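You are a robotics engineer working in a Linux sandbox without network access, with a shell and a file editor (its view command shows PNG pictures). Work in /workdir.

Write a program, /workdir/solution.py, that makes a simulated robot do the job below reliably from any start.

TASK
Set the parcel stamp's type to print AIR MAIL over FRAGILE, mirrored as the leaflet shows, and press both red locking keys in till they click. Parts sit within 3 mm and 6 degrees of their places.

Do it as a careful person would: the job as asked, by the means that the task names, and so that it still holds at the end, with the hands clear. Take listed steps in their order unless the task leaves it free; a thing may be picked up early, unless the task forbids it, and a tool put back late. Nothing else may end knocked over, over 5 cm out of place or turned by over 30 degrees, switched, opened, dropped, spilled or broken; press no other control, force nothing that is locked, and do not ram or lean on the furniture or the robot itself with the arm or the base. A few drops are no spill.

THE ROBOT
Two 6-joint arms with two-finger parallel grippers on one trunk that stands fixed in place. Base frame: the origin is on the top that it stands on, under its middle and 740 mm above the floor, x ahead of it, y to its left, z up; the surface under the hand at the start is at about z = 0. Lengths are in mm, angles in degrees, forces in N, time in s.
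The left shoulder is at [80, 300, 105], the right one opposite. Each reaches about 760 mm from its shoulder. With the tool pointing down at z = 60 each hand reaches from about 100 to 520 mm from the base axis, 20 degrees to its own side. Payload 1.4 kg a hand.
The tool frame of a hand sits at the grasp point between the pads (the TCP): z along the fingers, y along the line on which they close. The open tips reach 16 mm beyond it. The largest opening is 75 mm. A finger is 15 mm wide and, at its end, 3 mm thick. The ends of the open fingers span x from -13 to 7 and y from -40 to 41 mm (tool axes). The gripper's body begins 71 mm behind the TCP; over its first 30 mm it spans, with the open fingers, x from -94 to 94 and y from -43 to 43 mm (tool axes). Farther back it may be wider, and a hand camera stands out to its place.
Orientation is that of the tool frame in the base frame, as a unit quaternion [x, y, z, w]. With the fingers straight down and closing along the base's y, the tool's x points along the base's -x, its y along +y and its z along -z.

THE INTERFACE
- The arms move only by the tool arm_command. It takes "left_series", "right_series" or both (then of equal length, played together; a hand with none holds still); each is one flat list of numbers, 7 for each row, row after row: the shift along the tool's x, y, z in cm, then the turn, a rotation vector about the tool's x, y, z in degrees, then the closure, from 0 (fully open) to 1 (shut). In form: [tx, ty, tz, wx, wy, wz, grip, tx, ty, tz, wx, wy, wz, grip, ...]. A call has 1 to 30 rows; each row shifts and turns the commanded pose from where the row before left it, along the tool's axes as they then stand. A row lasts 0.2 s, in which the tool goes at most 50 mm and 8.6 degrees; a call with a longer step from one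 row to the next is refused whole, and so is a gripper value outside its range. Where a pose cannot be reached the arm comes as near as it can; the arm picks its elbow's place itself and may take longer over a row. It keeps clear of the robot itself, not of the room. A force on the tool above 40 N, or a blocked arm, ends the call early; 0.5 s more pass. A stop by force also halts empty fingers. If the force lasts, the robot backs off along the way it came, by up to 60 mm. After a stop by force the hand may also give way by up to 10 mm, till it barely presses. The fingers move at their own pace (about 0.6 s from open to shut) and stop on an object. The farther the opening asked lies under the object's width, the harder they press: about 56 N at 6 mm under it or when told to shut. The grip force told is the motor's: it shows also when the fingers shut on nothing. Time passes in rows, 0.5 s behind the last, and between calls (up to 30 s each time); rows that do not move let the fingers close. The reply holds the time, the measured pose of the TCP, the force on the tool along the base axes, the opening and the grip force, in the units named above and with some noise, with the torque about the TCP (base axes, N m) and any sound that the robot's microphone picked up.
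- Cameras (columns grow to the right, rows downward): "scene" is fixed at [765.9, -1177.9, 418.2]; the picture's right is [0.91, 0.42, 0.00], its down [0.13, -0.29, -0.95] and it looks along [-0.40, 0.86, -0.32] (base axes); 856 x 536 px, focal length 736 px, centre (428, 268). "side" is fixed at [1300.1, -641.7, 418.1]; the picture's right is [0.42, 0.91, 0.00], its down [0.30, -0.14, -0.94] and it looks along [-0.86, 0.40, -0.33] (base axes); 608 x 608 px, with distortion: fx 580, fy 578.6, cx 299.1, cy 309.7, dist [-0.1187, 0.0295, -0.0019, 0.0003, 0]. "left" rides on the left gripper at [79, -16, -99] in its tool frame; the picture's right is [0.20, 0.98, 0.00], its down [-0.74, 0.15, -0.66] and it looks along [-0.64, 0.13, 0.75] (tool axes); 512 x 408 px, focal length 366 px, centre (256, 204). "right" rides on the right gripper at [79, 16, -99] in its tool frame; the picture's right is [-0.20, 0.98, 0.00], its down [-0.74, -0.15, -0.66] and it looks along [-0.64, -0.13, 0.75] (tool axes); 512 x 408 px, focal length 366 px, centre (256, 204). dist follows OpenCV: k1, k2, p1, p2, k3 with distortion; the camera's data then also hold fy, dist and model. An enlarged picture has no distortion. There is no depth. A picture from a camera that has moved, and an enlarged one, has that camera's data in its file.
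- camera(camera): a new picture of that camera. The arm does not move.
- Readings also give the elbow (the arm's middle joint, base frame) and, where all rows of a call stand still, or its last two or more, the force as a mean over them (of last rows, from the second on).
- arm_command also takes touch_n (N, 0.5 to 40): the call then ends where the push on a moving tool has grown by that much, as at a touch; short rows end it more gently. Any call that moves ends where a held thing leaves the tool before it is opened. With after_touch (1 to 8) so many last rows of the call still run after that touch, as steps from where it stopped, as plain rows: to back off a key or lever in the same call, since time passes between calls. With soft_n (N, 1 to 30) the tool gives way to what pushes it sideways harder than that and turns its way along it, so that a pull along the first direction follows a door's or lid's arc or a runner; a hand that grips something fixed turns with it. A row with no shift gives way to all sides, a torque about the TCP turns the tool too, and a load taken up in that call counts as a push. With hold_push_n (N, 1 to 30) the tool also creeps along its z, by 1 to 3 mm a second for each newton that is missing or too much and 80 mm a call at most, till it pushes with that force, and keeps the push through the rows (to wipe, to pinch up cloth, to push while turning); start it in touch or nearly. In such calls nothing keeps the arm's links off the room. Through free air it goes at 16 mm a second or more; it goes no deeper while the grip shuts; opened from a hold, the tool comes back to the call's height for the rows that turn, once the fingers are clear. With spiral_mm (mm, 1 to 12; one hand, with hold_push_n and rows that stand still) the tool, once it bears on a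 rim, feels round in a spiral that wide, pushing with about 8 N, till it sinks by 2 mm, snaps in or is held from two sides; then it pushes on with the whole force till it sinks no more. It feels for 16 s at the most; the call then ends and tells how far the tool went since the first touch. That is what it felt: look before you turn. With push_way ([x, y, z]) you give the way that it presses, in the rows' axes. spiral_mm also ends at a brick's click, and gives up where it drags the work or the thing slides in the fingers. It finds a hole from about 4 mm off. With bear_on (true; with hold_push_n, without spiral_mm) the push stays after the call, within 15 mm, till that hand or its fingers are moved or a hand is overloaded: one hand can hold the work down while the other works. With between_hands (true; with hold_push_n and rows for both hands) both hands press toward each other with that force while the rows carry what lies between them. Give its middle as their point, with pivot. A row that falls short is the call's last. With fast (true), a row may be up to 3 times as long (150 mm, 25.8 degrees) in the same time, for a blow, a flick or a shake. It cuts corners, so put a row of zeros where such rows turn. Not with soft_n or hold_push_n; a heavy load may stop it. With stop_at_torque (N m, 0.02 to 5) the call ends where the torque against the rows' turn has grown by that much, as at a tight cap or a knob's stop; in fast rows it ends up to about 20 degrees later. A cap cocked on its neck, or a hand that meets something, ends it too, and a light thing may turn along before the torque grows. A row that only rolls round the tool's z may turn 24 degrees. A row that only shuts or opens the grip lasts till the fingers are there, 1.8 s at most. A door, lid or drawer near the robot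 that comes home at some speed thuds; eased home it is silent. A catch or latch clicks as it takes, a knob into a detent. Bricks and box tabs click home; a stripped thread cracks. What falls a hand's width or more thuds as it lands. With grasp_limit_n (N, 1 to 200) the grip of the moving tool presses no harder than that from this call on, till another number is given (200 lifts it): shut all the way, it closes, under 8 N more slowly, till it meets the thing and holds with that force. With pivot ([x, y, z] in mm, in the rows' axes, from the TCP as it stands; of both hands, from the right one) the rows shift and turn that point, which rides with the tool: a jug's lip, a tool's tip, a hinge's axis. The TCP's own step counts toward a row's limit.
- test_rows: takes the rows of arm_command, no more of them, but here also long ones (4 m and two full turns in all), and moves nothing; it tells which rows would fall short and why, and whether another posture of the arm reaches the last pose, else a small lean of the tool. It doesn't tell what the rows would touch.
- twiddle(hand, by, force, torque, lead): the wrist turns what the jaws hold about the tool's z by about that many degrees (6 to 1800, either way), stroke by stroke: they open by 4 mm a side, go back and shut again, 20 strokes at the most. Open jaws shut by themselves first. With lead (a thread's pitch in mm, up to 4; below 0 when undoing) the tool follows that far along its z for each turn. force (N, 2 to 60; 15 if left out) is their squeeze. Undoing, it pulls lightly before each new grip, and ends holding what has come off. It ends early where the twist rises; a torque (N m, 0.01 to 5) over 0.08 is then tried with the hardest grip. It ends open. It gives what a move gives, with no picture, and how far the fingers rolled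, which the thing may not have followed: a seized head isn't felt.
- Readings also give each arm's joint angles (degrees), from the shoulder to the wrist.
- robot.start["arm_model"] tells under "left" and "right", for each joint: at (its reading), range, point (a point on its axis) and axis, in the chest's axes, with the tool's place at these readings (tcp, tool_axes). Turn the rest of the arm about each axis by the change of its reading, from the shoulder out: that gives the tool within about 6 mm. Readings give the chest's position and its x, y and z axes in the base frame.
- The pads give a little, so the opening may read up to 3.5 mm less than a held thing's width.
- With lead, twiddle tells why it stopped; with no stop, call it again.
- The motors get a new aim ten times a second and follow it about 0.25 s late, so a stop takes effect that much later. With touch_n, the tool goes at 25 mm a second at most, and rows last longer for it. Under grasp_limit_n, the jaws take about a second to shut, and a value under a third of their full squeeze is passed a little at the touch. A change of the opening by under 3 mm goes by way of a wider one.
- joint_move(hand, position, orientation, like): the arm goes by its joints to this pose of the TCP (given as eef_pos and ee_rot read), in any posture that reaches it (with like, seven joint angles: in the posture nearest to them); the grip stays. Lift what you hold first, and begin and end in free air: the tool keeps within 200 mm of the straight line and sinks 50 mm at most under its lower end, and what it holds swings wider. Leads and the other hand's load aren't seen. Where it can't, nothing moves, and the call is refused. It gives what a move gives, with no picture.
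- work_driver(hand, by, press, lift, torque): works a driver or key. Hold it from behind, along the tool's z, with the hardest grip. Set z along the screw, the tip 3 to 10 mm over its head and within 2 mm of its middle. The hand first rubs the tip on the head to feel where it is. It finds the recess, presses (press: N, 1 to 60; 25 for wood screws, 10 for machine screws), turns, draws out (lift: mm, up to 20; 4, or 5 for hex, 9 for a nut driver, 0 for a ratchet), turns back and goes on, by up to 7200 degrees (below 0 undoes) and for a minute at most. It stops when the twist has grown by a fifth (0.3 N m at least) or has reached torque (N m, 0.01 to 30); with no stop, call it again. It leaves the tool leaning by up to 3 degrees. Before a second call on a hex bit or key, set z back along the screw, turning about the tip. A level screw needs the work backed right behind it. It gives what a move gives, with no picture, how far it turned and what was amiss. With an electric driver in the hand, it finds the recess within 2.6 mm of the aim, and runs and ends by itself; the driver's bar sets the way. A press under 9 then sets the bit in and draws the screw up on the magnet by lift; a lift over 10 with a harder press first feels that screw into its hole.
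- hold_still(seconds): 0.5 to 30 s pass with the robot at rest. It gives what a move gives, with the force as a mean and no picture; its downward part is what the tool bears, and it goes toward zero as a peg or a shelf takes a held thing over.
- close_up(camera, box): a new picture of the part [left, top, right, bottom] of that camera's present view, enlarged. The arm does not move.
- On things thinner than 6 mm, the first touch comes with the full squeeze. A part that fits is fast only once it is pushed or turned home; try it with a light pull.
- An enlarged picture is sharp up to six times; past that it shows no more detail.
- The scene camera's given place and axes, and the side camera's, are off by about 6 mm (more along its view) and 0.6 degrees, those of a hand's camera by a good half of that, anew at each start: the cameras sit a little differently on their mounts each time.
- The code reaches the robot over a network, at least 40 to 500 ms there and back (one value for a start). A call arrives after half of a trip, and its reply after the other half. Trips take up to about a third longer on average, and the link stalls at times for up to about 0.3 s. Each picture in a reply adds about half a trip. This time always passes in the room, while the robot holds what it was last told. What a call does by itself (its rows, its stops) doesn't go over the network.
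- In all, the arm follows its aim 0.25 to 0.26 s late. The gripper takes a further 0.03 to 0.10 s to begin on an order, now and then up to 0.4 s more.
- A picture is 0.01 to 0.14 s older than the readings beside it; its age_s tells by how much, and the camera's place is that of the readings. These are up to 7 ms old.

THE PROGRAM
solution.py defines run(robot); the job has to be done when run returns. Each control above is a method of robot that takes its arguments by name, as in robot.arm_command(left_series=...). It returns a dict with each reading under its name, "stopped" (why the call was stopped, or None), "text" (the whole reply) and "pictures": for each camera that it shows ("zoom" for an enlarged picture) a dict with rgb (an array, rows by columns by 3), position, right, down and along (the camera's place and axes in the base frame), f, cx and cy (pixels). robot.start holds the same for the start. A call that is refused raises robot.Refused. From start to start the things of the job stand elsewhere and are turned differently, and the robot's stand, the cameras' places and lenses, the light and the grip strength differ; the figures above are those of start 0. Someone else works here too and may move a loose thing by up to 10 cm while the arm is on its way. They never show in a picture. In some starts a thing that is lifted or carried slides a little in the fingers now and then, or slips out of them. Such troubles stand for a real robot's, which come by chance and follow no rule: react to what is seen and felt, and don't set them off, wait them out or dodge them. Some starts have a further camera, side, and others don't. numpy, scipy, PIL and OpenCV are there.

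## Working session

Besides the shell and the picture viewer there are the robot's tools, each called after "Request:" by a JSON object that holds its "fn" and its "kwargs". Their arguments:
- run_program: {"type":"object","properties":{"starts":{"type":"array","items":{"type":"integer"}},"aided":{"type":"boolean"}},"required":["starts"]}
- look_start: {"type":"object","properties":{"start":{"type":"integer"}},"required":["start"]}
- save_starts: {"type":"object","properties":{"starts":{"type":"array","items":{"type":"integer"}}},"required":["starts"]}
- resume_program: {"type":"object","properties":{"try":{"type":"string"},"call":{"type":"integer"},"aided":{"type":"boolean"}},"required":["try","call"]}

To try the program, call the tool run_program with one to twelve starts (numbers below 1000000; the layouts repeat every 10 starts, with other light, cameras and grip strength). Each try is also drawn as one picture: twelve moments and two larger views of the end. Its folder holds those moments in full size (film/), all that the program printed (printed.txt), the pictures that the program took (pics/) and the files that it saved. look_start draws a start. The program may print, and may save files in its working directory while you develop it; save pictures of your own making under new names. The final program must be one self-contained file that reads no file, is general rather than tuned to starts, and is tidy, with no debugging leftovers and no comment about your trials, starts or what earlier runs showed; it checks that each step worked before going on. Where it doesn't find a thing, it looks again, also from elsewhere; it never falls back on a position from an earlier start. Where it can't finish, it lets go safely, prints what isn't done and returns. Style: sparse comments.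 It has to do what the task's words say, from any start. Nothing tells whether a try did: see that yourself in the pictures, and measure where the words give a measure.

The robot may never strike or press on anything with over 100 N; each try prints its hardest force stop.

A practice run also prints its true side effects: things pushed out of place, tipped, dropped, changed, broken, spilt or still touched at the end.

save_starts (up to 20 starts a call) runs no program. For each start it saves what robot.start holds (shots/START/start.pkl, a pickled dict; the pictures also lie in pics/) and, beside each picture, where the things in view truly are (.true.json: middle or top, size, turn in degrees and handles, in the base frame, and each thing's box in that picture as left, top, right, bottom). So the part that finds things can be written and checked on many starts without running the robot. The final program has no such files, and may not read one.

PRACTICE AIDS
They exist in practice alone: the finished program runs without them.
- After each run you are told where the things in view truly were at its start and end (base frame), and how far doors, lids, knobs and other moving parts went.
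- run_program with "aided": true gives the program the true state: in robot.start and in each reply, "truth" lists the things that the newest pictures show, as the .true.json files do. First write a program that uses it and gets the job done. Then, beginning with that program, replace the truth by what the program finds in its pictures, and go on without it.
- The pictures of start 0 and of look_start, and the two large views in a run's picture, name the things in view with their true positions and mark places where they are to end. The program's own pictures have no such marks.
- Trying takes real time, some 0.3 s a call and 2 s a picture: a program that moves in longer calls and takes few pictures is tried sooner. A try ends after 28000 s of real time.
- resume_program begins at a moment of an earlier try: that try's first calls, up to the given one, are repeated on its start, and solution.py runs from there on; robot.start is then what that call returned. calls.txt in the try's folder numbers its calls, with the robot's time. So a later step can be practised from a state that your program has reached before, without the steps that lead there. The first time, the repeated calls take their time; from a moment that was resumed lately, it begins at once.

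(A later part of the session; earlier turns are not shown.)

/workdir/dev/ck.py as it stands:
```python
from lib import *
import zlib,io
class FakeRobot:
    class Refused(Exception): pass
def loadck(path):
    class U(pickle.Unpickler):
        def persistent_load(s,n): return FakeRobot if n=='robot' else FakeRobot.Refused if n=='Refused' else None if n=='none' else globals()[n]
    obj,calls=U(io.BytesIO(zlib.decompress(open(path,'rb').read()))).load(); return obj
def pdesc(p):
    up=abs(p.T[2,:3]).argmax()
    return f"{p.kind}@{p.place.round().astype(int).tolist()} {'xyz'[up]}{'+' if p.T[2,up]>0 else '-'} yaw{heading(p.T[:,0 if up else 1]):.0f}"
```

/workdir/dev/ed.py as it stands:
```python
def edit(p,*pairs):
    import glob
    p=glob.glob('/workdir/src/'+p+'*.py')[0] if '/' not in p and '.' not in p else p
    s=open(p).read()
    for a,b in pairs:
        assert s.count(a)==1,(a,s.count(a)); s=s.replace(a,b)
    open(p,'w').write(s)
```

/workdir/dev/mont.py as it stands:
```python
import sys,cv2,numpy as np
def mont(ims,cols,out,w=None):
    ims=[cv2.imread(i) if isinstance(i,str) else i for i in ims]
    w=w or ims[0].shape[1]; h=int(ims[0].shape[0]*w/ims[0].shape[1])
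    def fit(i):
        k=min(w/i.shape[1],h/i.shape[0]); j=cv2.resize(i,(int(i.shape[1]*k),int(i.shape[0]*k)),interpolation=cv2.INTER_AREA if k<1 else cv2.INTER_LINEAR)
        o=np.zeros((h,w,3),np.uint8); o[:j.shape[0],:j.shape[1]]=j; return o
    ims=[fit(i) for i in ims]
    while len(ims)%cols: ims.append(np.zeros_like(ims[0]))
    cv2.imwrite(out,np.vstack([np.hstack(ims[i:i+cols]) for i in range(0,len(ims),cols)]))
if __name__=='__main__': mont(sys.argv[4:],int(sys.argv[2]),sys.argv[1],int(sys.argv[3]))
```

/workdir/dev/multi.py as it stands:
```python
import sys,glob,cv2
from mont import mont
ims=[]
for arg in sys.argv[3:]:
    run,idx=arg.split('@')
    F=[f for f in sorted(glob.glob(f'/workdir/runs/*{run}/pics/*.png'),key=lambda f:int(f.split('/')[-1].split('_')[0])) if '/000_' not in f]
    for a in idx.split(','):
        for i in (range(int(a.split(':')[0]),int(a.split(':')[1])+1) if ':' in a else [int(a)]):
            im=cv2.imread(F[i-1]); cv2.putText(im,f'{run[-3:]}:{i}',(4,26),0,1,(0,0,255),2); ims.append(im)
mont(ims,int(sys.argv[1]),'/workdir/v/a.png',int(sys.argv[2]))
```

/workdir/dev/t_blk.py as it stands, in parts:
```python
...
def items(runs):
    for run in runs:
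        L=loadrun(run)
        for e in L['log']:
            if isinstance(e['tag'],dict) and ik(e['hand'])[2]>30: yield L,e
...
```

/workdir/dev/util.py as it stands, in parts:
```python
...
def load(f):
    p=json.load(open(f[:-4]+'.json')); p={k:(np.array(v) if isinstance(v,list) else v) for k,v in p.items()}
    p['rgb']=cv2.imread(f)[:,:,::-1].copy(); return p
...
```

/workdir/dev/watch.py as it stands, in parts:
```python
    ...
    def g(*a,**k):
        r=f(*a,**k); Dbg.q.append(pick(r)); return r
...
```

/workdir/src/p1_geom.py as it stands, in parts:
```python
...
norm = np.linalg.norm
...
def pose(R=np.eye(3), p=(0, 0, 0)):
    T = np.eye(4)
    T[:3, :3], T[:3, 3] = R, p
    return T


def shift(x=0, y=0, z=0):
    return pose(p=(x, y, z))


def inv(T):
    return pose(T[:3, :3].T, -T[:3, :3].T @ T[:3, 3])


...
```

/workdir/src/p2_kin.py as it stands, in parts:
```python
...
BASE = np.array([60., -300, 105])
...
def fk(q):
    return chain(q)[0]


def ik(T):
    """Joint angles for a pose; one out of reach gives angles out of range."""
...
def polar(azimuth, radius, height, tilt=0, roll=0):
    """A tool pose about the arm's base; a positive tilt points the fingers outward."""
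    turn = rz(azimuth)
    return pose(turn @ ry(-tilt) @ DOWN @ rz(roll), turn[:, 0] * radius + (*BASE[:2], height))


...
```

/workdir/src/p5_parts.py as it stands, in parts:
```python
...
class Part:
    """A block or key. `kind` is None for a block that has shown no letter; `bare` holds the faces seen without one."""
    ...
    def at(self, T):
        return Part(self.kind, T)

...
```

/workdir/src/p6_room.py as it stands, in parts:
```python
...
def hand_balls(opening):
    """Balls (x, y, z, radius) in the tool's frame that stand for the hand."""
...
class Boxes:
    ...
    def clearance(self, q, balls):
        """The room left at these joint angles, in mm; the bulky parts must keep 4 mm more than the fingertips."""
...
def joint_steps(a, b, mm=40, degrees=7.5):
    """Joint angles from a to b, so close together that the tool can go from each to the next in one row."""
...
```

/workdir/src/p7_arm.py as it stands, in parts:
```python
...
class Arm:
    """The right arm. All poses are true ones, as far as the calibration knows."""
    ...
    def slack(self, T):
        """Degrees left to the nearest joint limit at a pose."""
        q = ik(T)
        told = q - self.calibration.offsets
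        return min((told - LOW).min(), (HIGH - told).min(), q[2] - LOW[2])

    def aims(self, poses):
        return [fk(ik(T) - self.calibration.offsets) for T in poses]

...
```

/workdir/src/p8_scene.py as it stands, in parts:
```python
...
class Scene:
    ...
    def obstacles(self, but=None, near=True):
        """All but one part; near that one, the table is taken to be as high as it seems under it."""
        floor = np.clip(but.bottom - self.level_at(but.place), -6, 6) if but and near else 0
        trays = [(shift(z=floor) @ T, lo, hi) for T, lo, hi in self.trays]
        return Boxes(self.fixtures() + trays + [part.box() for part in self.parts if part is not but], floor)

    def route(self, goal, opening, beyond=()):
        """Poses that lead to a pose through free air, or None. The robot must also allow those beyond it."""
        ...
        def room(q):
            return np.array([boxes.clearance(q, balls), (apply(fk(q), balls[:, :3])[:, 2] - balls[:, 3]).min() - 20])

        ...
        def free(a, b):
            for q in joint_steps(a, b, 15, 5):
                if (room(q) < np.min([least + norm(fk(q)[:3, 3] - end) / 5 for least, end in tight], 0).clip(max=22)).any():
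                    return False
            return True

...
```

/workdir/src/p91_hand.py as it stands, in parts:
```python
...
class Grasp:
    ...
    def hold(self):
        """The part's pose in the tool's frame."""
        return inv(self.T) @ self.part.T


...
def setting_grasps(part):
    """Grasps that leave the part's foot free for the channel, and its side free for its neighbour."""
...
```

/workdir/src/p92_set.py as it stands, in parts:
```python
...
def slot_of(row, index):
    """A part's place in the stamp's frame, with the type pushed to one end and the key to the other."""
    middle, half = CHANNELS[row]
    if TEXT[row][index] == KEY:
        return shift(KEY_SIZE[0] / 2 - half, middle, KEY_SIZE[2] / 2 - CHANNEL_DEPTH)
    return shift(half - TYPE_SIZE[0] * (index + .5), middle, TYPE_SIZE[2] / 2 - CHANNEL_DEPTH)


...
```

Request:
{"fn": "run_program", "kwargs": {"starts": [110,111,112,113,114,115,116,117,118,119]}}

```text
start 110: the program ran to its end; ended at 1686 s after 1324 calls; force stops 0; side effects: none; picture: runs/052_start110/film.png
truly, at the start (base frame, mm): letter a type block middle [100.0, -38.0, 12.0], turned -82.0 degrees; letter a type block middle [325.0, 181.0, 12.0], turned 74.0 degrees; letter a type block middle [253.0, -107.0, 21.0], turned -69.0 degrees; letter i type block middle [236.0, -297.0, 12.0], turned 5.0 degrees; letter i type block middle [384.0, -64.0, 12.0], turned 125.0 degrees; letter i type block middle [363.0, -385.0, 12.0], turned 8.0 degrees; letter r type block middle [736.0, -264.0, 12.0], turned -28.0 degrees; letter r type block middle [354.0, -463.0, 12.0], turned 149.0 degrees; blank type block middle [416.0, -588.0, 11.0], turned -126.0 degrees; letter m type block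 middle [330.0, -331.0, 12.0], turned 155.0 degrees; letter l type block middle [457.0, -196.0, 12.0], turned -30.0 degrees; letter l type block middle [612.0, -231.0, 12.0], turned -49.0 degrees; letter f type block middle [64.0, -161.0, 12.0], turned -7.0 degrees; letter g type block middle [65.0, -82.0, 12.0], turned -13.0 degrees; letter e type block middle [142.0, 84.0, 12.0], turned -81.0 degrees; locking key middle [508.0, -342.0, 10.0], turned -2.0 degrees
truly, at the end (base frame, mm): letter a type block middle [387.0, -224.0, 80.0], turned -45.0 degrees; letter a type block middle [389.0, -281.0, 80.0], turned -45.0 degrees; letter a type block middle [444.0, -282.0, 80.0], turned -45.0 degrees; letter i type block middle [375.0, -213.0, 80.0], turned 135.0 degrees; letter i type block middle [365.0, -257.0, 80.0], turned 135.0 degrees; letter i type block middle [433.0, -271.0, 80.0], turned -45.0 degrees; letter r type block middle [400.0, -293.0, 80.0], turned -45.0 degrees; letter r type block middle [422.0, -259.0, 80.0], turned -45.0 degrees; blank type block middle [409.0, -247.0, 79.0], turned 135.0 degrees; letter m type block middle [398.0, -235.0, 80.0], turned -45.0 degrees; letter l type block middle [364.0, -202.0, 80.0], turned -45.0 degrees; letter l type block middle [354.0, -246.0, 80.0], turned -45.0 degrees; letter f type block middle [411.0, -304.0, 80.0], turned -45.0 degrees; letter g type block middle [376.0, -268.0, 80.0], turned -45.0 degrees; letter e type block middle [342.0, -235.0, 80.0], turned -45.0 degrees; locking key middle [353.0, -191.0, 78.0], turned -45.0 degrees
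END [9, 8] [True, True] clicks 2 setbacks 2

start 111: the program ran to its end; ended at 1497 s after 1163 calls; force stops 0; side effects: none; picture: runs/052_start111/film.png
truly, at the start (base frame, mm): letter a type block middle [233.0, 146.0, 12.0], turned -30.0 degrees; letter a type block middle [373.0, -110.0, 12.0], turned 35.0 degrees; letter a type block middle [190.0, -348.0, 12.0], turned 138.0 degrees; letter i type block middle [307.0, -130.0, 12.0], turned 113.0 degrees; letter i type block middle [66.0, -88.0, 12.0], turned -75.0 degrees; letter i type block middle [275.0, -288.0, 12.0], turned -112.0 degrees; letter r type block middle [384.0, -473.0, 12.0], turned -6.0 degrees; letter r type block middle [470.0, -241.0, 12.0], turned -114.0 degrees; blank type block middle [423.0, -437.0, 11.0], turned -64.0 degrees; letter m type block middle [557.0, -299.0, 12.0], turned 178.0 degrees; letter l type block middle [719.0, -268.0, 12.0], turned -13.0 degrees; letter l type block middle [574.0, -237.0, 12.0], turned 107.0 degrees; letter f type block middle [497.0, -131.0, 12.0], turned -9.0 degrees; letter g type block middle [423.0, -157.0, 12.0], turned -164.0 degrees; letter e type block middle [393.0, -64.0, 12.0], turned -85.0 degrees; locking key middle [497.0, -370.0, 10.0], turned -104.0 degrees
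truly, at the end (base frame, mm): letter a type block middle [388.0, -281.0, 80.0], turned -45.0 degrees; letter a type block middle [444.0, -283.0, 80.0], turned -45.0 degrees; letter a type block middle [387.0, -225.0, 80.0], turned -45.0 degrees; letter i type block middle [375.0, -213.0, 80.0], turned -45.0 degrees; letter i type block middle [364.0, -257.0, 80.0], turned 135.0 degrees; letter i type block middle [433.0, -271.0, 80.0], turned 135.0 degrees; letter r type block middle [399.0, -293.0, 80.0], turned -45.0 degrees; letter r type block middle [421.0, -260.0, 80.0], turned -45.0 degrees; blank type block middle [409.0, -247.0, 79.0], turned -45.0 degrees; letter m type block middle [398.0, -236.0, 80.0], turned -45.0 degrees; letter l type block middle [353.0, -246.0, 80.0], turned -45.0 degrees; letter l type block middle [364.0, -202.0, 80.0], turned -45.0 degrees; letter f type block middle [410.0, -304.0, 80.0], turned -45.0 degrees; letter g type block middle [376.0, -269.0, 80.0], turned -45.0 degrees; letter e type block middle [341.0, -235.0, 80.0], turned -45.0 degrees; locking key middle [331.0, -224.0, 78.0], turned -45.0 degrees
END [9, 8] [True, True] clicks 2 setbacks 2

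start 112: the program ran to its end; ended at 2021 s after 1230 calls; force stops 0; side effects: none; picture: runs/052_start112/film.png
truly, at the start (base frame, mm): letter a type block middle [349.0, 30.0, 12.0], turned 157.0 degrees; letter a type block middle [334.0, -106.0, 12.0], turned 34.0 degrees; letter a type block middle [137.0, -168.0, 12.0], turned -65.0 degrees; letter i type block middle [267.0, -306.0, 12.0], turned -128.0 degrees; letter i type block middle [278.0, -172.0, 12.0], turned 158.0 degrees; letter i type block middle [364.0, -364.0, 12.0], turned 33.0 degrees; letter r type block middle [763.0, -520.0, 12.0], turned 51.0 degrees; letter r type block middle [428.0, -580.0, 12.0], turned -161.0 degrees; blank type block middle [369.0, -578.0, 11.0], turned -72.0 degrees; letter m type block middle [589.0, -278.0, 12.0], turned -148.0 degrees; letter l type block middle [312.0, -397.0, 12.0], turned 35.0 degrees; letter l type block middle [545.0, -291.0, 12.0], turned -41.0 degrees; letter f type block middle [463.0, -92.0, 12.0], turned -50.0 degrees; letter g type block middle [473.0, -187.0, 12.0], turned -91.0 degrees; letter e type block middle [128.0, 12.0, 12.0], turned -47.0 degrees; locking key middle [494.0, -360.0, 10.0], turned -108.0 degrees
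truly, at the end (base frame, mm): letter a type block middle [389.0, -281.0, 80.0], turned -45.0 degrees; letter a type block middle [445.0, -282.0, 80.0], turned -45.0 degrees; letter a type block middle [387.0, -224.0, 80.0], turned -45.0 degrees; letter i type block middle [376.0, -213.0, 80.0], turned 135.0 degrees; letter i type block middle [365.0, -258.0, 80.0], turned 133.0 degrees; letter i type block middle [433.0, -271.0, 80.0], turned -45.0 degrees; letter r type block middle [400.0, -292.0, 80.0], turned -45.0 degrees; letter r type block middle [422.0, -259.0, 80.0], turned -45.0 degrees; blank type block middle [410.0, -248.0, 79.0], turned -44.0 degrees; letter m type block middle [398.0, -236.0, 80.0], turned -45.0 degrees; letter l type block middle [353.0, -246.0, 80.0], turned -46.0 degrees; letter l type block middle [364.0, -201.0, 80.0], turned -45.0 degrees; letter f type block middle [411.0, -304.0, 80.0], turned -45.0 degrees; letter g type block middle [377.0, -270.0, 80.0], turned -45.0 degrees; letter e type block middle [342.0, -235.0, 80.0], turned -45.0 degrees; locking key middle [353.0, -191.0, 78.0], turned 135.0 degrees
END [9, 8] [True, True] clicks 2 setbacks 2

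start 113: the program ran to its end; ended at 1283 s after 997 calls; force stops 0; side effects: none; picture: runs/052_start113/film.png
truly, at the start (base frame, mm): letter a type block middle [284.0, -174.0, 12.0], turned -60.0 degrees; letter a type block middle [230.0, -187.0, 12.0], turned -129.0 degrees; letter a type block middle [352.0, -179.0, 12.0], turned -128.0 degrees; letter i type block middle [165.0, -451.0, 12.0], turned 31.0 degrees; letter i type block middle [220.0, 13.0, 12.0], turned -70.0 degrees; letter i type block middle [130.0, 58.0, 12.0], turned -124.0 degrees; letter r type block middle [662.0, -556.0, 12.0], turned 134.0 degrees; letter r type block middle [339.0, -627.0, 12.0], turned -105.0 degrees; blank type block middle [213.0, -396.0, 11.0], turned -75.0 degrees; letter m type block middle [349.0, -473.0, 12.0], turned 29.0 degrees; letter l type block middle [483.0, -290.0, 12.0], turned 83.0 degrees; letter l type block middle [387.0, -244.0, 12.0], turned 130.0 degrees; letter f type block middle [290.0, 3.0, 12.0], turned -21.0 degrees; letter g type block middle [254.0, -39.0, 12.0], turned -142.0 degrees; letter e type block middle [321.0, -108.0, 12.0], turned 76.0 degrees; locking key middle [395.0, -575.0, 10.0], turned -69.0 degrees
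truly, at the end (base frame, mm): letter a type block middle [316.0, -295.0, 80.0], turned -45.0 degrees; letter a type block middle [374.0, -353.0, 80.0], turned -45.0 degrees; letter a type block middle [318.0, -352.0, 80.0], turned -45.0 degrees; letter i type block middle [363.0, -341.0, 80.0], turned 135.0 degrees; letter i type block middle [305.0, -284.0, 80.0], turned 135.0 degrees; letter i type block middle [294.0, -328.0, 80.0], turned 135.0 degrees; letter r type block middle [329.0, -363.0, 80.0], turned -45.0 degrees; letter r type block middle [351.0, -330.0, 80.0], turned -45.0 degrees; blank type block middle [339.0, -318.0, 79.0], turned -45.0 degrees; letter m type block middle [327.0, -307.0, 80.0], turned -45.0 degrees; letter l type block middle [283.0, -317.0, 80.0], turned -45.0 degrees; letter l type block middle [294.0, -272.0, 80.0], turned -45.0 degrees; letter f type block middle [341.0, -374.0, 80.0], turned -45.0 degrees; letter g type block middle [306.0, -340.0, 80.0], turned -46.0 degrees; letter e type block middle [271.0, -305.0, 80.0], turned -45.0 degrees; locking key middle [261.0, -295.0, 78.0], turned -45.0 degrees
END [9, 8] [True, True] clicks 2 setbacks 2

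start 114: the program ran to its end; ended at 1328 s after 1200 calls; force stops 0; side effects: none; picture: runs/052_start114/film.png
truly, at the start (base frame, mm): letter a type block middle [498.0, -216.0, 12.0], turned -64.0 degrees; letter a type block middle [438.0, -171.0, 12.0], turned 53.0 degrees; letter a type block middle [553.0, -229.0, 12.0], turned 66.0 degrees; letter i type block middle [260.0, -195.0, 12.0], turned 177.0 degrees; letter i type block middle [179.0, -217.0, 12.0], turned -110.0 degrees; letter i type block middle [110.0, -216.0, 12.0], turned -132.0 degrees; letter r type block middle [534.0, -371.0, 12.0], turned 110.0 degrees; letter r type block middle [329.0, -327.0, 12.0], turned -49.0 degrees; blank type block middle [784.0, -253.0, 11.0], turned -161.0 degrees; letter m type block middle [461.0, -495.0, 12.0], turned -28.0 degrees; letter l type block middle [314.0, -131.0, 12.0], turned 163.0 degrees; letter l type block middle [547.0, -290.0, 12.0], turned -179.0 degrees; letter f type block middle [139.0, 69.0, 12.0], turned -7.0 degrees; letter g type block middle [498.0, -90.0, 12.0], turned 147.0 degrees; letter e type block middle [210.0, -297.0, 12.0], turned 179.0 degrees; locking key middle [756.0, -370.0, 10.0], turned 81.0 degrees
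truly, at the end (base frame, mm): letter a type block middle [386.0, -225.0, 80.0], turned -46.0 degrees; letter a type block middle [444.0, -283.0, 80.0], turned -45.0 degrees; letter a type block middle [388.0, -281.0, 80.0], turned -45.0 degrees; letter i type block middle [432.0, -271.0, 80.0], turned 135.0 degrees; letter i type block middle [374.0, -213.0, 80.0], turned -46.0 degrees; letter i type block middle [364.0, -258.0, 80.0], turned 135.0 degrees; letter r type block middle [399.0, -293.0, 80.0], turned -45.0 degrees; letter r type block middle [421.0, -260.0, 80.0], turned -45.0 degrees; blank type block middle [410.0, -249.0, 79.0], turned 135.0 degrees; letter m type block middle [398.0, -237.0, 80.0], turned -45.0 degrees; letter l type block middle [353.0, -247.0, 80.0], turned -45.0 degrees; letter l type block middle [363.0, -202.0, 80.0], turned -46.0 degrees; letter f type block middle [410.0, -304.0, 80.0], turned -45.0 degrees; letter g type block middle [377.0, -270.0, 80.0], turned -45.0 degrees; letter e type block middle [341.0, -235.0, 80.0], turned -45.0 degrees; locking key middle [331.0, -225.0, 78.0], turned -45.0 degrees
END [9, 8] [True, True] clicks 3 setbacks 2

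start 115: the program ran to its end; ended at 1778 s after 1272 calls; force stops 0; side effects: none; picture: runs/052_start115/film.png
truly, at the start (base frame, mm): letter a type block middle [346.0, -35.0, 12.0], turned 9.0 degrees; letter a type block middle [461.0, -182.0, 12.0], turned 28.0 degrees; letter a type block middle [254.0, -335.0, 12.0], turned -66.0 degrees; letter i type block middle [359.0, 42.0, 12.0], turned -74.0 degrees; letter i type block middle [272.0, 27.0, 12.0], turned -41.0 degrees; letter i type block middle [255.0, -253.0, 12.0], turned -10.0 degrees; letter r type block middle [497.0, -236.0, 12.0], turned 163.0 degrees; letter r type block middle [400.0, -464.0, 12.0], turned -103.0 degrees; blank type block middle [747.0, -307.0, 11.0], turned -46.0 degrees; letter m type block middle [505.0, -464.0, 8.0], turned -137.0 degrees; letter l type block middle [651.0, -584.0, 8.0], turned 102.0 degrees; letter l type block middle [611.0, -241.0, 12.0], turned 113.0 degrees; letter f type block middle [204.0, 94.0, 12.0], turned -129.0 degrees; letter g type block middle [224.0, -156.0, 10.0], turned -127.0 degrees; letter e type block middle [369.0, -81.0, 12.0], turned -82.0 degrees; locking key middle [535.0, -539.0, 10.0], turned -15.0 degrees
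truly, at the end (base frame, mm): letter a type block middle [388.0, -282.0, 80.0], turned -45.0 degrees; letter a type block middle [444.0, -282.0, 80.0], turned -45.0 degrees; letter a type block middle [387.0, -225.0, 80.0], turned -45.0 degrees; letter i type block middle [376.0, -213.0, 80.0], turned 135.0 degrees; letter i type block middle [364.0, -258.0, 80.0], turned -45.0 degrees; letter i type block middle [433.0, -271.0, 80.0], turned -45.0 degrees; letter r type block middle [421.0, -260.0, 80.0], turned -45.0 degrees; letter r type block middle [399.0, -293.0, 80.0], turned -45.0 degrees; blank type block middle [409.0, -247.0, 79.0], turned -45.0 degrees; letter m type block middle [398.0, -236.0, 80.0], turned -45.0 degrees; letter l type block middle [353.0, -246.0, 80.0], turned -45.0 degrees; letter l type block middle [364.0, -202.0, 80.0], turned -45.0 degrees; letter f type block middle [411.0, -304.0, 80.0], turned -45.0 degrees; letter g type block middle [375.0, -269.0, 80.0], turned -45.0 degrees; letter e type block middle [342.0, -235.0, 80.0], turned -45.0 degrees; locking key middle [331.0, -224.0, 78.0], turned -45.0 degrees
END [9, 8] [True, True] clicks 2 setbacks 1

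start 116: the program ran to its end; ended at 1415 s after 1186 calls; force stops 0; side effects: none; picture: runs/052_start116/film.png
truly, at the start (base frame, mm): letter a type block middle [474.0, -158.0, 12.0], turned 106.0 degrees; letter a type block middle [92.0, 90.0, 12.0], turned -106.0 degrees; letter a type block middle [129.0, -201.0, 12.0], turned -35.0 degrees; letter i type block middle [265.0, 62.0, 12.0], turned 43.0 degrees; letter i type block middle [263.0, -338.0, 12.0], turned -5.0 degrees; letter i type block middle [164.0, 29.0, 8.0], turned -58.0 degrees; letter r type block middle [543.0, -606.0, 12.0], turned 90.0 degrees; letter r type block middle [578.0, -371.0, 21.0], turned -3.0 degrees; blank type block middle [491.0, -553.0, 11.0], turned 119.0 degrees; letter m type block middle [580.0, -298.0, 12.0], turned -143.0 degrees; letter l type block middle [322.0, -356.0, 12.0], turned -7.0 degrees; letter l type block middle [696.0, -244.0, 12.0], turned -10.0 degrees; letter f type block middle [407.0, -128.0, 12.0], turned -135.0 degrees; letter g type block middle [360.0, -121.0, 12.0], turned 56.0 degrees; letter e type block middle [263.0, -263.0, 12.0], turned -154.0 degrees; locking key middle [363.0, -434.0, 10.0], turned -155.0 degrees
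truly, at the end (base frame, mm): letter a type block middle [444.0, -282.0, 80.0], turned -45.0 degrees; letter a type block middle [388.0, -282.0, 80.0], turned -45.0 degrees; letter a type block middle [386.0, -224.0, 80.0], turned -45.0 degrees; letter i type block middle [375.0, -213.0, 80.0], turned -45.0 degrees; letter i type block middle [433.0, -271.0, 80.0], turned -45.0 degrees; letter i type block middle [365.0, -258.0, 80.0], turned -45.0 degrees; letter r type block middle [400.0, -293.0, 80.0], turned -45.0 degrees; letter r type block middle [422.0, -259.0, 80.0], turned -45.0 degrees; blank type block middle [409.0, -247.0, 79.0], turned 135.0 degrees; letter m type block middle [398.0, -236.0, 80.0], turned -45.0 degrees; letter l type block middle [363.0, -202.0, 80.0], turned -45.0 degrees; letter l type block middle [353.0, -246.0, 80.0], turned -45.0 degrees; letter f type block middle [411.0, -304.0, 80.0], turned -45.0 degrees; letter g type block middle [377.0, -270.0, 80.0], turned -44.0 degrees; letter e type block middle [342.0, -235.0, 80.0], turned -45.0 degrees; locking key middle [353.0, -191.0, 78.0], turned 135.0 degrees
END [9, 8] [True, True] clicks 2 setbacks 0

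start 117: the program ran to its end; ended at 1134 s after 950 calls; force stops 0; side effects: none; picture: runs/052_start117/film.png
truly, at the start (base frame, mm): letter a type block middle [295.0, -121.0, 12.0], turned -149.0 degrees; letter a type block middle [261.0, -380.0, 12.0], turned -102.0 degrees; letter a type block middle [221.0, -310.0, 12.0], turned -49.0 degrees; letter i type block middle [123.0, 94.0, 12.0], turned -42.0 degrees; letter i type block middle [393.0, -105.0, 12.0], turned -28.0 degrees; letter i type block middle [44.0, -140.0, 12.0], turned 131.0 degrees; letter r type block middle [450.0, -316.0, 12.0], turned 12.0 degrees; letter r type block middle [533.0, -254.0, 12.0], turned -10.0 degrees; blank type block middle [618.0, -291.0, 11.0], turned -83.0 degrees; letter m type block middle [466.0, -132.0, 12.0], turned 143.0 degrees; letter l type block middle [358.0, -389.0, 12.0], turned 64.0 degrees; letter l type block middle [404.0, -186.0, 12.0], turned 89.0 degrees; letter f type block middle [366.0, -145.0, 12.0], turned -50.0 degrees; letter g type block middle [79.0, 62.0, 12.0], turned 134.0 degrees; letter e type block middle [47.0, -114.0, 10.0], turned -26.0 degrees; locking key middle [622.0, -608.0, 10.0], turned 3.0 degrees
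truly, at the end (base frame, mm): letter a type block middle [316.0, -224.0, 80.0], turned -45.0 degrees; letter a type block middle [317.0, -281.0, 80.0], turned -46.0 degrees; letter a type block middle [374.0, -282.0, 80.0], turned -45.0 degrees; letter i type block middle [294.0, -257.0, 80.0], turned 135.0 degrees; letter i type block middle [362.0, -271.0, 80.0], turned -45.0 degrees; letter i type block middle [304.0, -213.0, 80.0], turned -45.0 degrees; letter r type block middle [351.0, -260.0, 80.0], turned -45.0 degrees; letter r type block middle [329.0, -292.0, 80.0], turned -45.0 degrees; blank type block middle [339.0, -247.0, 79.0], turned -45.0 degrees; letter m type block middle [327.0, -235.0, 80.0], turned -45.0 degrees; letter l type block middle [283.0, -246.0, 80.0], turned -45.0 degrees; letter l type block middle [293.0, -202.0, 80.0], turned -45.0 degrees; letter f type block middle [340.0, -304.0, 80.0], turned -45.0 degrees; letter g type block middle [305.0, -269.0, 80.0], turned -45.0 degrees; letter e type block middle [271.0, -234.0, 80.0], turned -45.0 degrees; locking key middle [261.0, -224.0, 78.0], turned -45.0 degrees
END [9, 8] [True, True] clicks 2 setbacks 0

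start 118: the program ran to its end; ended at 1407 s after 1022 calls; force stops 0; side effects: none; picture: runs/052_start118/film.png
truly, at the start (base frame, mm): letter a type block middle [415.0, -71.0, 12.0], turned -22.0 degrees; letter a type block middle [153.0, -152.0, 12.0], turned -106.0 degrees; letter a type block middle [318.0, -151.0, 12.0], turned -139.0 degrees; letter i type block middle [368.0, -201.0, 12.0], turned -166.0 degrees; letter i type block middle [497.0, 5.0, 12.0], turned -29.0 degrees; letter i type block middle [207.0, -164.0, 12.0], turned -138.0 degrees; letter r type block middle [320.0, -463.0, 12.0], turned -59.0 degrees; letter r type block middle [364.0, -406.0, 12.0], turned 76.0 degrees; blank type block middle [315.0, -198.0, 11.0], turned -89.0 degrees; letter m type block middle [369.0, -246.0, 12.0], turned -160.0 degrees; letter l type block middle [398.0, -368.0, 12.0], turned -172.0 degrees; letter l type block middle [202.0, -445.0, 12.0], turned -120.0 degrees; letter f type block middle [126.0, 95.0, 10.0], turned -102.0 degrees; letter g type block middle [467.0, -35.0, 12.0], turned 124.0 degrees; letter e type block middle [422.0, -16.0, 12.0], turned 137.0 degrees; locking key middle [87.0, -647.0, 10.0], turned -35.0 degrees
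truly, at the end (base frame, mm): letter a type block middle [226.0, -325.0, 80.0], turned -90.0 degrees; letter a type block middle [265.0, -283.0, 80.0], turned -90.0 degrees; letter a type block middle [265.0, -365.0, 80.0], turned -90.0 degrees; letter i type block middle [265.0, -267.0, 80.0], turned -90.0 degrees; letter i type block middle [226.0, -291.0, 80.0], turned -90.0 degrees; letter i type block middle [265.0, -349.0, 80.0], turned -90.0 degrees; letter r type block middle [226.0, -341.0, 80.0], turned -90.0 degrees; letter r type block middle [265.0, -333.0, 80.0], turned -90.0 degrees; blank type block middle [265.0, -317.0, 79.0], turned 90.0 degrees; letter m type block middle [265.0, -299.0, 80.0], turned -90.0 degrees; letter l type block middle [226.0, -275.0, 80.0], turned -90.0 degrees; letter l type block middle [265.0, -251.0, 80.0], turned -90.0 degrees; letter f type block middle [226.0, -357.0, 80.0], turned -90.0 degrees; letter g type block middle [226.0, -308.0, 80.0], turned -92.0 degrees; letter e type block middle [226.0, -259.0, 80.0], turned -90.0 degrees; locking key middle [226.0, -244.0, 78.0], turned 90.0 degrees
END [9, 8] [True, True] clicks 2 setbacks 1

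start 119: the program ran to its end; ended at 1127 s after 979 calls; force stops 0; side effects: none; picture: runs/052_start119/film.png
truly, at the start (base frame, mm): letter a type block middle [130.0, -19.0, 12.0], turned 118.0 degrees; letter a type block middle [145.0, -104.0, 12.0], turned -80.0 degrees; letter a type block middle [125.0, 140.0, 12.0], turned -94.0 degrees; letter i type block middle [259.0, -32.0, 12.0], turned -105.0 degrees; letter i type block middle [139.0, -186.0, 12.0], turned -10.0 degrees; letter i type block middle [346.0, -262.0, 12.0], turned 112.0 degrees; letter r type block middle [417.0, -172.0, 12.0], turned 118.0 degrees; letter r type block middle [409.0, -438.0, 12.0], turned -162.0 degrees; blank type block middle [272.0, -376.0, 11.0], turned -107.0 degrees; letter m type block middle [425.0, -276.0, 12.0], turned 177.0 degrees; letter l type block middle [377.0, -388.0, 12.0], turned 99.0 degrees; letter l type block middle [345.0, -302.0, 12.0], turned 123.0 degrees; letter f type block middle [255.0, 226.0, 12.0], turned 100.0 degrees; letter g type block middle [400.0, -214.0, 12.0], turned 54.0 degrees; letter e type block middle [333.0, -155.0, 12.0], turned -2.0 degrees; locking key middle [274.0, -552.0, 19.0], turned -27.0 degrees
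truly, at the end (base frame, mm): letter a type block middle [264.0, -183.0, 80.0], turned -90.0 degrees; letter a type block middle [264.0, -264.0, 80.0], turned -90.0 degrees; letter a type block middle [225.0, -224.0, 80.0], turned -90.0 degrees; letter i type block middle [225.0, -190.0, 80.0], turned -90.0 degrees; letter i type block middle [264.0, -248.0, 80.0], turned 90.0 degrees; letter i type block middle [264.0, -166.0, 80.0], turned -90.0 degrees; letter r type block middle [264.0, -232.0, 80.0], turned -90.0 degrees; letter r type block middle [225.0, -240.0, 80.0], turned -90.0 degrees; blank type block middle [264.0, -215.0, 79.0], turned -90.0 degrees; letter m type block middle [264.0, -199.0, 80.0], turned -89.0 degrees; letter l type block middle [225.0, -174.0, 80.0], turned -90.0 degrees; letter l type block middle [264.0, -150.0, 80.0], turned -90.0 degrees; letter f type block middle [225.0, -256.0, 80.0], turned -90.0 degrees; letter g type block middle [225.0, -206.0, 80.0], turned -90.0 degrees; letter e type block middle [225.0, -158.0, 80.0], turned -90.0 degrees; locking key middle [225.0, -143.0, 78.0], turned 90.0 degrees
END [9, 8] [True, True] clicks 3 setbacks 0
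```

```bash
cd /workdir/runs; for s in 052_start11?; do echo "== $s"; grep -E "SETBACK|STOP|BUG|heard" $s/notes.txt | cut -c1-110; done; cat 052_start11?/notes.txt | grep close_in | grep calls | sed 's/.*calls //; s/miss//; s/[][]//g' | python3 -c "
import sys,numpy as np
a=np.loadtxt(sys.stdin); print(len(a),a.mean(0).round(2),a.std(0).round(2),abs(a).max(0))"; cat 052_start11?/notes.txt | grep " press " | sed 's/.* h //' | awk '{print $1}' | sort -n | awk '{a[NR]=$1} END{print NR,a[1],a[int(NR/10)],a[int(NR/2)],a[int(NR*.9)],a[NR-8],a[NR-4],a[NR-2],a[NR]}'
```

```text
== 052_start110
[179 c714 86s] TEXT heard: snap
[221 c945 133s] !! SETBACK no free way
[259 c1143 172s] !! SETBACK the part is not where it was
[290 c1321 208s] TEXT heard: snap
== 052_start111
[170 c682 160s] TEXT heard: snap
[195 c801 176s] !! SETBACK no free way
[201 c829 180s] !! SETBACK no free way
[259 c1160 211s] TEXT heard: snap
== 052_start112
[145 c581 68s] TEXT heard: snap
[163 c665 118s] !! SETBACK the part is not where it was
[230 c1023 204s] !! SETBACK the part is out of reach
[263 c1227 308s] TEXT heard: snap
== 052_start113
[64 c153 28s] !! SETBACK the part is not where it was
[140 c556 67s] TEXT heard: snap
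[181 c753 91s] !! SETBACK the part has shifted in the fingers
[221 c994 111s] TEXT heard: snap
== 052_start114
[103 c338 76s] !! SETBACK the part does not lie as it seemed
[112 c386 95s] !! SETBACK the part has shifted in the fingers
[167 c683 120s] TEXT heard: snap
[253 c1167 181s] TEXT heard: snap
[253 c1168 181s] TEXT heard: pop
[256 c1197 182s] TEXT heard: snap
== 052_start115
[182 c757 113s] TEXT heard: snap
[242 c1056 202s] !! SETBACK the part is not where it was
[279 c1269 224s] TEXT heard: snap
== 052_start116
[155 c631 80s] TEXT heard: snap
[258 c1183 141s] TEXT heard: snap
== 052_start117
[142 c552 68s] TEXT heard: snap
[219 c947 105s] TEXT heard: snap
== 052_start118
[157 c593 83s] TEXT heard: snap
[206 c820 114s] !! SETBACK the part or the stamp is not as it was
[245 c1019 133s] TEXT heard: snap
== 052_start119
[149 c574 74s] TEXT heard: snap
[225 c949 117s] TEXT heard: snap
[226 c963 117s] TEXT heard: pop
[227 c976 118s] TEXT heard: snap
264 [6.86 0.09 0.05 0.23] [1.51 0.87 0.57 0.67] [11.   4.6  3.   2.9]
172 0.01 0.97 2.07 3.23 3.81 4.38 4.65 9.77
```

View /workdir/runs/052_start114/film.png

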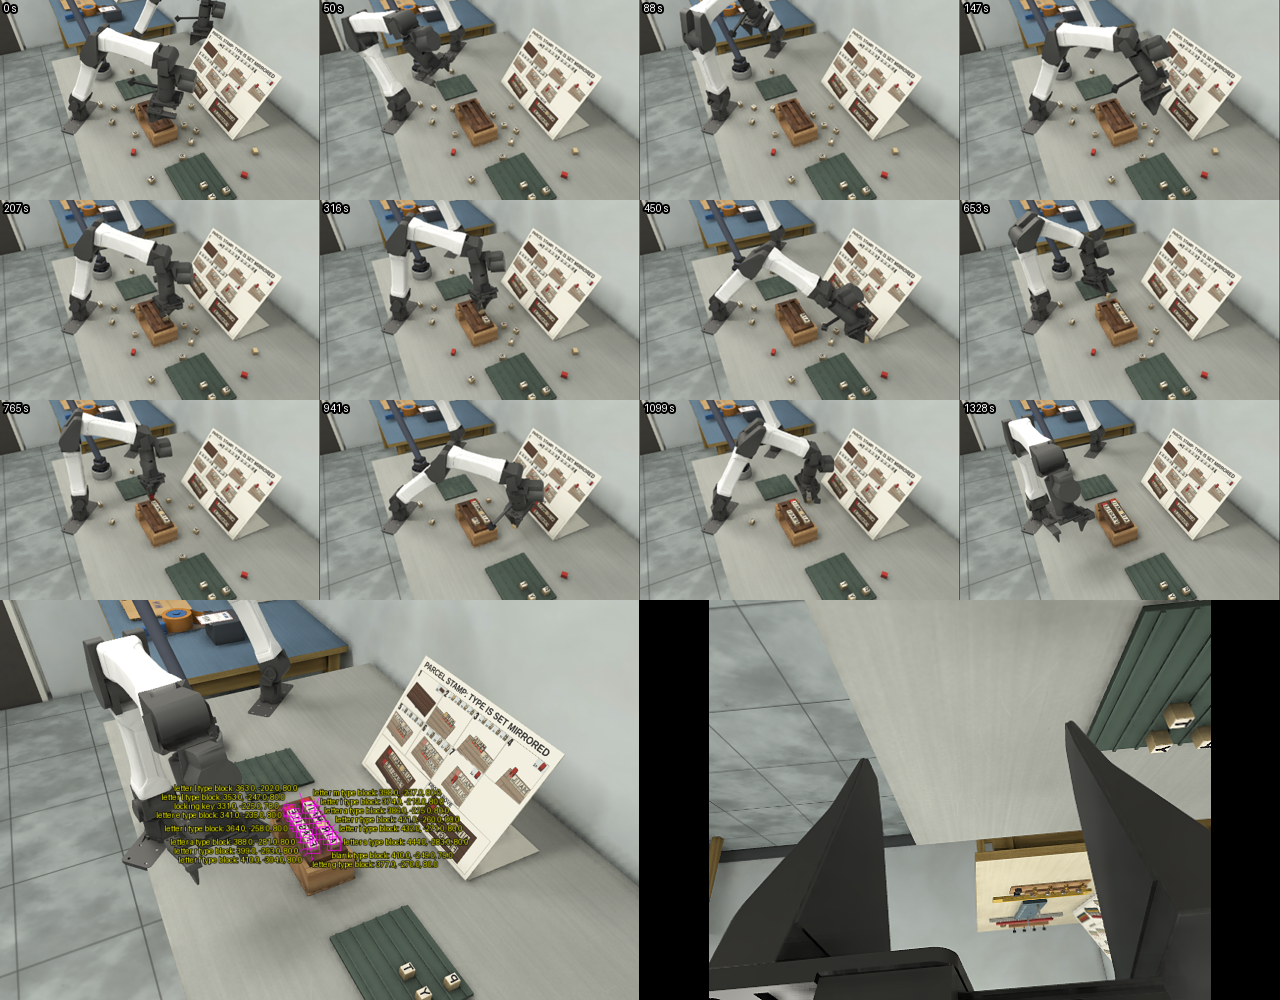

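```bash
cd /workdir/runs; p(){ grep -B$3 -A$4 -m$5 "$2" $1/notes.txt | cut -c1-135; echo; }; p 052_start110 "SETBACK no free" 5 3 1; p 052_start111 "SETBACK no free" 5 2 2; p 052_start118 "SETBACK" 7 2 1; p 052_start119 "heard: pop" 7 3 1; grep -l "heard: pop" */notes.txt | tr '\n' ' '
```

```text
[219 c936 132s] plan G rank0 final=True b0.15 p24>24 o36 e2.0 look16
[220 c939 133s] reread True G@[121, 15, 13] z+ yaw-14 2.3
[220 c942 133s] close_in calls 6 miss [-0.4  0.3  0.3]
[221 c945 133s] check_hold 1.79 18.9 [ 1.7  0.4 18.1] [-1. -0. 88.]
[221 c945 133s] ! travel no free way
[221 c945 133s] !! SETBACK no free way
[222 c951 134s] check_hold 1.79 18.9 [ 1.8  0.4 17.8] [-1. -0. 88.]
[222 c954 134s] put_down G@[215, 89, 11] z+ yaw-15
[222 c954 134s] recover None

[193 c792 175s] plan A rank0 final=True b0.15 p24>24 o36 e2.0 look16
[194 c795 176s] reread True A@[122, 58, 13] z+ yaw0 2.3
[194 c798 176s] close_in calls 6 miss [0.2 0.2 0.6]
[195 c801 176s] check_hold 1.64 18.9 [ 1.1  0.1 17.8] [-1. -0. 90.]
[195 c801 176s] ! travel no free way
[195 c801 176s] !! SETBACK no free way
[196 c806 177s] check_hold 1.78 18.9 [ 1.3  0.5 17.4] [-1.  0. 90.]
[196 c809 177s] put_down A@[119, 60, 11] z+ yaw0
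--
[199 c818 179s] plan A rank0 final=True b0.15 p24>24 o36 e2.0 look16
[200 c821 180s] reread True A@[119, 61, 13] z+ yaw1 2.4
[200 c826 180s] close_in calls 8 miss [-0.3 -0.9  0.3]
[201 c829 180s] check_hold 1.81 19.0 [ 1.1  0.5 17.1] [-0. -0. 90.]
[201 c829 180s] ! travel no free way
[201 c829 180s] !! SETBACK no free way
[202 c834 181s] check_hold 1.8 19.0 [ 1.1  0.6 17.2] [-0.  0. 90.]
[202 c837 181s] put_down A@[120, 60, 11] z+ yaw-14

[201 c800 112s] plan I rank0 final=True b-0.43 p-24>-24 o37 e1.3 look16
[202 c804 113s] reread True I@[492, 7, 21] z+ yaw152 10.3
[202 c809 113s] close_in calls 9 miss [-2.4  1.7  2.8]
[203 c812 113s] check_hold 0 18.9 [ 2.4 -0.  16.5] [ 0. -0. 90.]
[204 c816 114s] check_hold 0 18.9 [ 2.4 -0.  16.5] [ 0.  0. 90.]
[205 c818 114s] check_hold 0 18.9 [ 2.4 -0.  16.5] [-0.  0. 90.]
[206 c820 114s] check_hold 0 18.9 [ 2.4 -0.  16.5] [-0.  0. 90.]
[206 c820 114s] !! SETBACK the part or the stamp is not as it was
[206 c821 114s] TEXT right hand out of reach, approached as far as the arm can: row 3 (row 3: joint 4 at its end (1 is at the shoulder)
[207 c825 116s] check_hold 0 18.9 [ 2.4 -0.  16.5] [ 0.  0. 90.]

[224 c940 117s] check_hold 1.83 18.9 [ 8.4  0.3 16.6] [ 0. -0. 90.]
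[225 c941 117s] measure True 0.62 [0.5 2.8 0.7] -88.76 side-1
[225 c947 117s] slide -54.6 [-55.8 -19.4  15.7] F [-4.  2.  1.]
[225 c949 117s] TEXT heard: snap
[225 c949 117s] press [-54.6 -20. ] h 0.91 [-57.7 -20.2] F 7.6
[225 c951 117s] push -1.6 went [-1.13 -0.36  0.35] calls 1 F [ 2. -2. -0.]
[226 c957 117s] measure True 0.69 [0.6 0.6 2.2] -88.86 side-1
[226 c963 117s] TEXT heard: pop
[226 c964 117s] push -3.8 went [-3.88 -0.52  0.25] calls 3 F [ 4. -1.  1.]
[226 c966 117s] justify True
[227 c970 118s] measure True 0.64 [-1.6  1.   1.1] -88.92 side-1

049_start66/notes.txt 049_start68/notes.txt 051_start102/notes.txt 052_start114/notes.txt 052_start119/notes.txt 
```

```bash
cd /workdir/dev; cat > t_r111.py <<'E'
from ck import *
Arm.allows=lambda *a:True
for run,n,idx in (('052_start111',195,2),('052_start111',201,2),('052_start110',221,3)):
    job=loadck(sorted(glob.glob(f'../runs/{run}/ck_*.z'))[0]); L=pickle.load(open(f'../runs/{run}/log.pkl','rb'))
    sc,hand,arm=job.scene,job.hand,job.arm
    T=L['log'][n-1]['hand']; arm.aim=arm.told=arm.aims([T])[0]; arm.opening=19
    sc.parts=[p for p in sc.parts if norm((p.place-T[:3,3])[:2])>40]
    p=Part('A',pose(p=(200,0,10.5))); g=next(setting_grasps(p)); sc.held=p.at(g.hold())
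    G=sc.stamp@shift(-13,0,36)@slot_of(1,idx)@inv(g.hold())
    q=ik(T); boxes=sc.obstacles(); balls=hand_balls(19)
    print(run,q.round(),ik(G).round(),'clear',round(boxes.clearance(q,balls)),sc.route(G,19) is not None)
    for name,U in [('up90',shift(z=max(30,90-T[2,3]))@T),('up150',shift(z=max(30,150-T[2,3]))@T),('back',T@shift(z=-80)),('st1',polar(q[0],min(420,norm(T[:2,3]-BASE[:2])),200,25,q[5])),('st2',polar(q[0],280,170,5,q[5])),('st3',polar(q[0],310,190,22,q[5]))]:
        print('  ',name,round(arm.slack(U)),[round(boxes.clearance(a,balls)) for a in joint_steps(q,ik(U),15,5)],'->',[round(boxes.clearance(a,balls)) for a in joint_steps(ik(U),ik(shift(z=60)@G),40,10)][:14])
E
OMP_NUM_THREADS=1 python3 t_r111.py
```

```text
052_start111 [ 87.  19.  94.  66. 114.  86.] [ 10.   5.  98.  63. 109.  52.] clear 18 False
   up90 13 [18, 18, 18] -> [26, 51, 81, 104, 111, 118, 98, 84, 75, 78, 85, 92, 98]
   up150 1 [19, 20, 21, 20, 19, 18] -> [34, 63, 96, 130, 143, 126, 107, 92, 89, 92, 95, 98]
   back 0 [19, 20, 21, 21, 20, 18] -> [20, 39, 68, 101, 133, 141, 123, 104, 91, 88, 91, 95, 98]
   st1 22 [17, 15, 13, 10, 6, 3, 0, 0, 1, 5] -> [35, 64, 94, 123, 151, 162, 136, 116, 101, 95, 96, 97, 98]
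   st2 5 [10, 3, -5, -13, -19, -16, -12, -9, -6, -3] -> [26, 56, 86, 116, 145, 135, 115, 99, 91, 93, 95, 98]
   st3 20 [12, 6, -1, -9, -14, -12, -9, -5, -2, 1] -> [29, 59, 89, 119, 149, 144, 121, 104, 95, 96, 97, 98]
052_start111 [ 87.  20.  93.  66. 114.  86.] [ 10.   5.  98.  63. 109.  52.] clear 21 False
   up90 13 [21, 21, 21] -> [27, 51, 81, 105, 112, 119, 100, 86, 76, 78, 85, 92, 98]
   up150 1 [22, 23, 24, 23, 22, 21] -> [32, 58, 88, 119, 141, 139, 117, 101, 90, 89, 92, 96, 98]
   back 0 [22, 23, 24, 23, 22, 20] -> [23, 39, 68, 100, 133, 142, 125, 106, 92, 88, 92, 95, 98]
   st1 22 [20, 18, 16, 13, 9, 5, 1, -1, -1, 2] -> [32, 62, 93, 122, 151, 163, 137, 116, 101, 95, 96, 97, 98]
   st2 5 [13, 5, -3, -11, -20, -19, -15, -12, -9, -6] -> [24, 54, 84, 114, 144, 136, 115, 99, 91, 93, 95, 98]
   st3 20 [15, 8, 1, -7, -15, -15, -11, -8, -5, -2] -> [27, 57, 87, 117, 147, 145, 122, 105, 95, 96, 97, 98]
052_start110 [ 87.  15.  98.  72. 114. 102.] [ 12.   0. 102.  64. 110.  56.] clear 14 False
   up90 10 [14, 14, 14] -> [28, 58, 93, 100, 98, 100, 85, 78, 83, 91, 98]
   up150 -1 [16, 17, 17, 16, 14] -> [34, 65, 99, 124, 121, 116, 99, 90, 91, 95, 98]
   back -3 [17, 20, 21, 20, 20, 18] -> [25, 45, 75, 107, 125, 123, 116, 99, 90, 91, 95, 98]
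   st1 25 [13, 11, 8, 6, 3, 2, 2, 5, 9, 12] -> [43, 73, 104, 134, 142, 135, 113, 99, 95, 97, 98]
   st2 8 [9, 3, -3, -7, -8, -4, 1, 5] -> [35, 66, 97, 126, 124, 125, 106, 94, 92, 95, 98]
   st3 23 [11, 7, 3, -1, -3, -2, 2, 6, 10] -> [39, 70, 100, 130, 136, 132, 111, 98, 94, 96, 98]
```

```bash
cd /workdir/dev; python3 - <<'E'
from ed import edit
edit('p8',
("""        def free(a, b):
            for q in joint_steps(a, b, 15, 5):
                if (room(q) < np.min([least + norm(fk(q)[:3, 3] - end) / 5 for least, end in tight], 0).clip(max=22)).any():
                    return False
            return True
""","""        def free(a, b, berth):
            for q in joint_steps(a, b, 15, 5):
                away = norm(fk(q)[:3, 3] - places, axis=1, keepdims=True)
                if (room(q) < np.minimum(tight + away / 5, np.clip(away / 8, berth, 22)).min(0)).any():
                    return False
            return True
"""),
("""        tight = [(room(q) - 1.5, fk(q)[:3, 3]) for q in ends]
""","""        tight, places = np.array([room(q) - 1.5 for q in ends]), np.array([fk(q)[:3, 3] for q in ends])
"""),
("""        for way in ways:
            legs = {(a.tobytes(), b.tobytes()): (a, b) for a, b in zip(way, way[1:])}
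""","""        for berth, way in itertools.product((22, 12), ways):
            legs = {(a.tobytes(), b.tobytes(), berth): (a, b) for a, b in zip(way, way[1:])}
"""),
("known[name] if name in known else known.setdefault(name, free(*leg)) for name, leg in legs.items()):",
 "name in known or known.setdefault(name, free(*leg, berth)) for name, leg in legs.items()):"))
E
OMP_NUM_THREADS=1 python3 t_r111.py | grep clear; python3 multi.py 3 520 052_start118@202,203,205; sed -n '/^\[207 /,/^\[216 /p' ../runs/052_start118/notes.txt | cut -c1-120 | head -16
```

```text
052_start111 [ 87.  19.  94.  66. 114.  86.] [ 10.   5.  98.  63. 109.  52.] clear 18 True
052_start111 [ 87.  20.  93.  66. 114.  86.] [ 10.   5.  98.  63. 109.  52.] clear 21 True
052_start110 [ 87.  15.  98.  72. 114. 102.] [ 12.   0. 102.  64. 110.  56.] clear 14 True
[207 c825 116s] check_hold 0 18.9 [ 2.4 -0.  16.5] [ 0.  0. 90.]
[207 c828 116s] put_down I@[364, -108, 11] z+ yaw-28
[209 c832 117s] stands F True [-0.4  0.7  0.4] q 0.83
[210 c833 117s] stands R True [-0.   0.2  0.1] q 0.93
[211 c834 117s] stands A True [-1.1  0.5  0.3] q 0.9
[212 c835 117s] stands G True [-1.5  0.5  0.2] q 0.92
[212 c835 117s] review [ 238.7 -300.    76. ] [9, 4] []
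[212 c835 117s] recover None
[212 c835 117s] find I I@[364, -108, 11] z+ yaw-28
[213 c838 119s] reread True I@[362, -107, 15] z+ yaw-28 4.3
[213 c838 119s] examine True I@[362, -107, 15] z+ yaw-28
[213 c839 119s] plan I rank0 final=True b-0.06 p6>6 o36 e1.5 look16
[214 c842 120s] reread True I@[361, -106, 14] z+ yaw-27 2.8
[215 c844 120s] plan I rank0 final=True b-0.06 p6>6 o37 e1.4 look16
[216 c847 121s] reread True I@[362, -106, 14] z+ yaw-27 2.6
```

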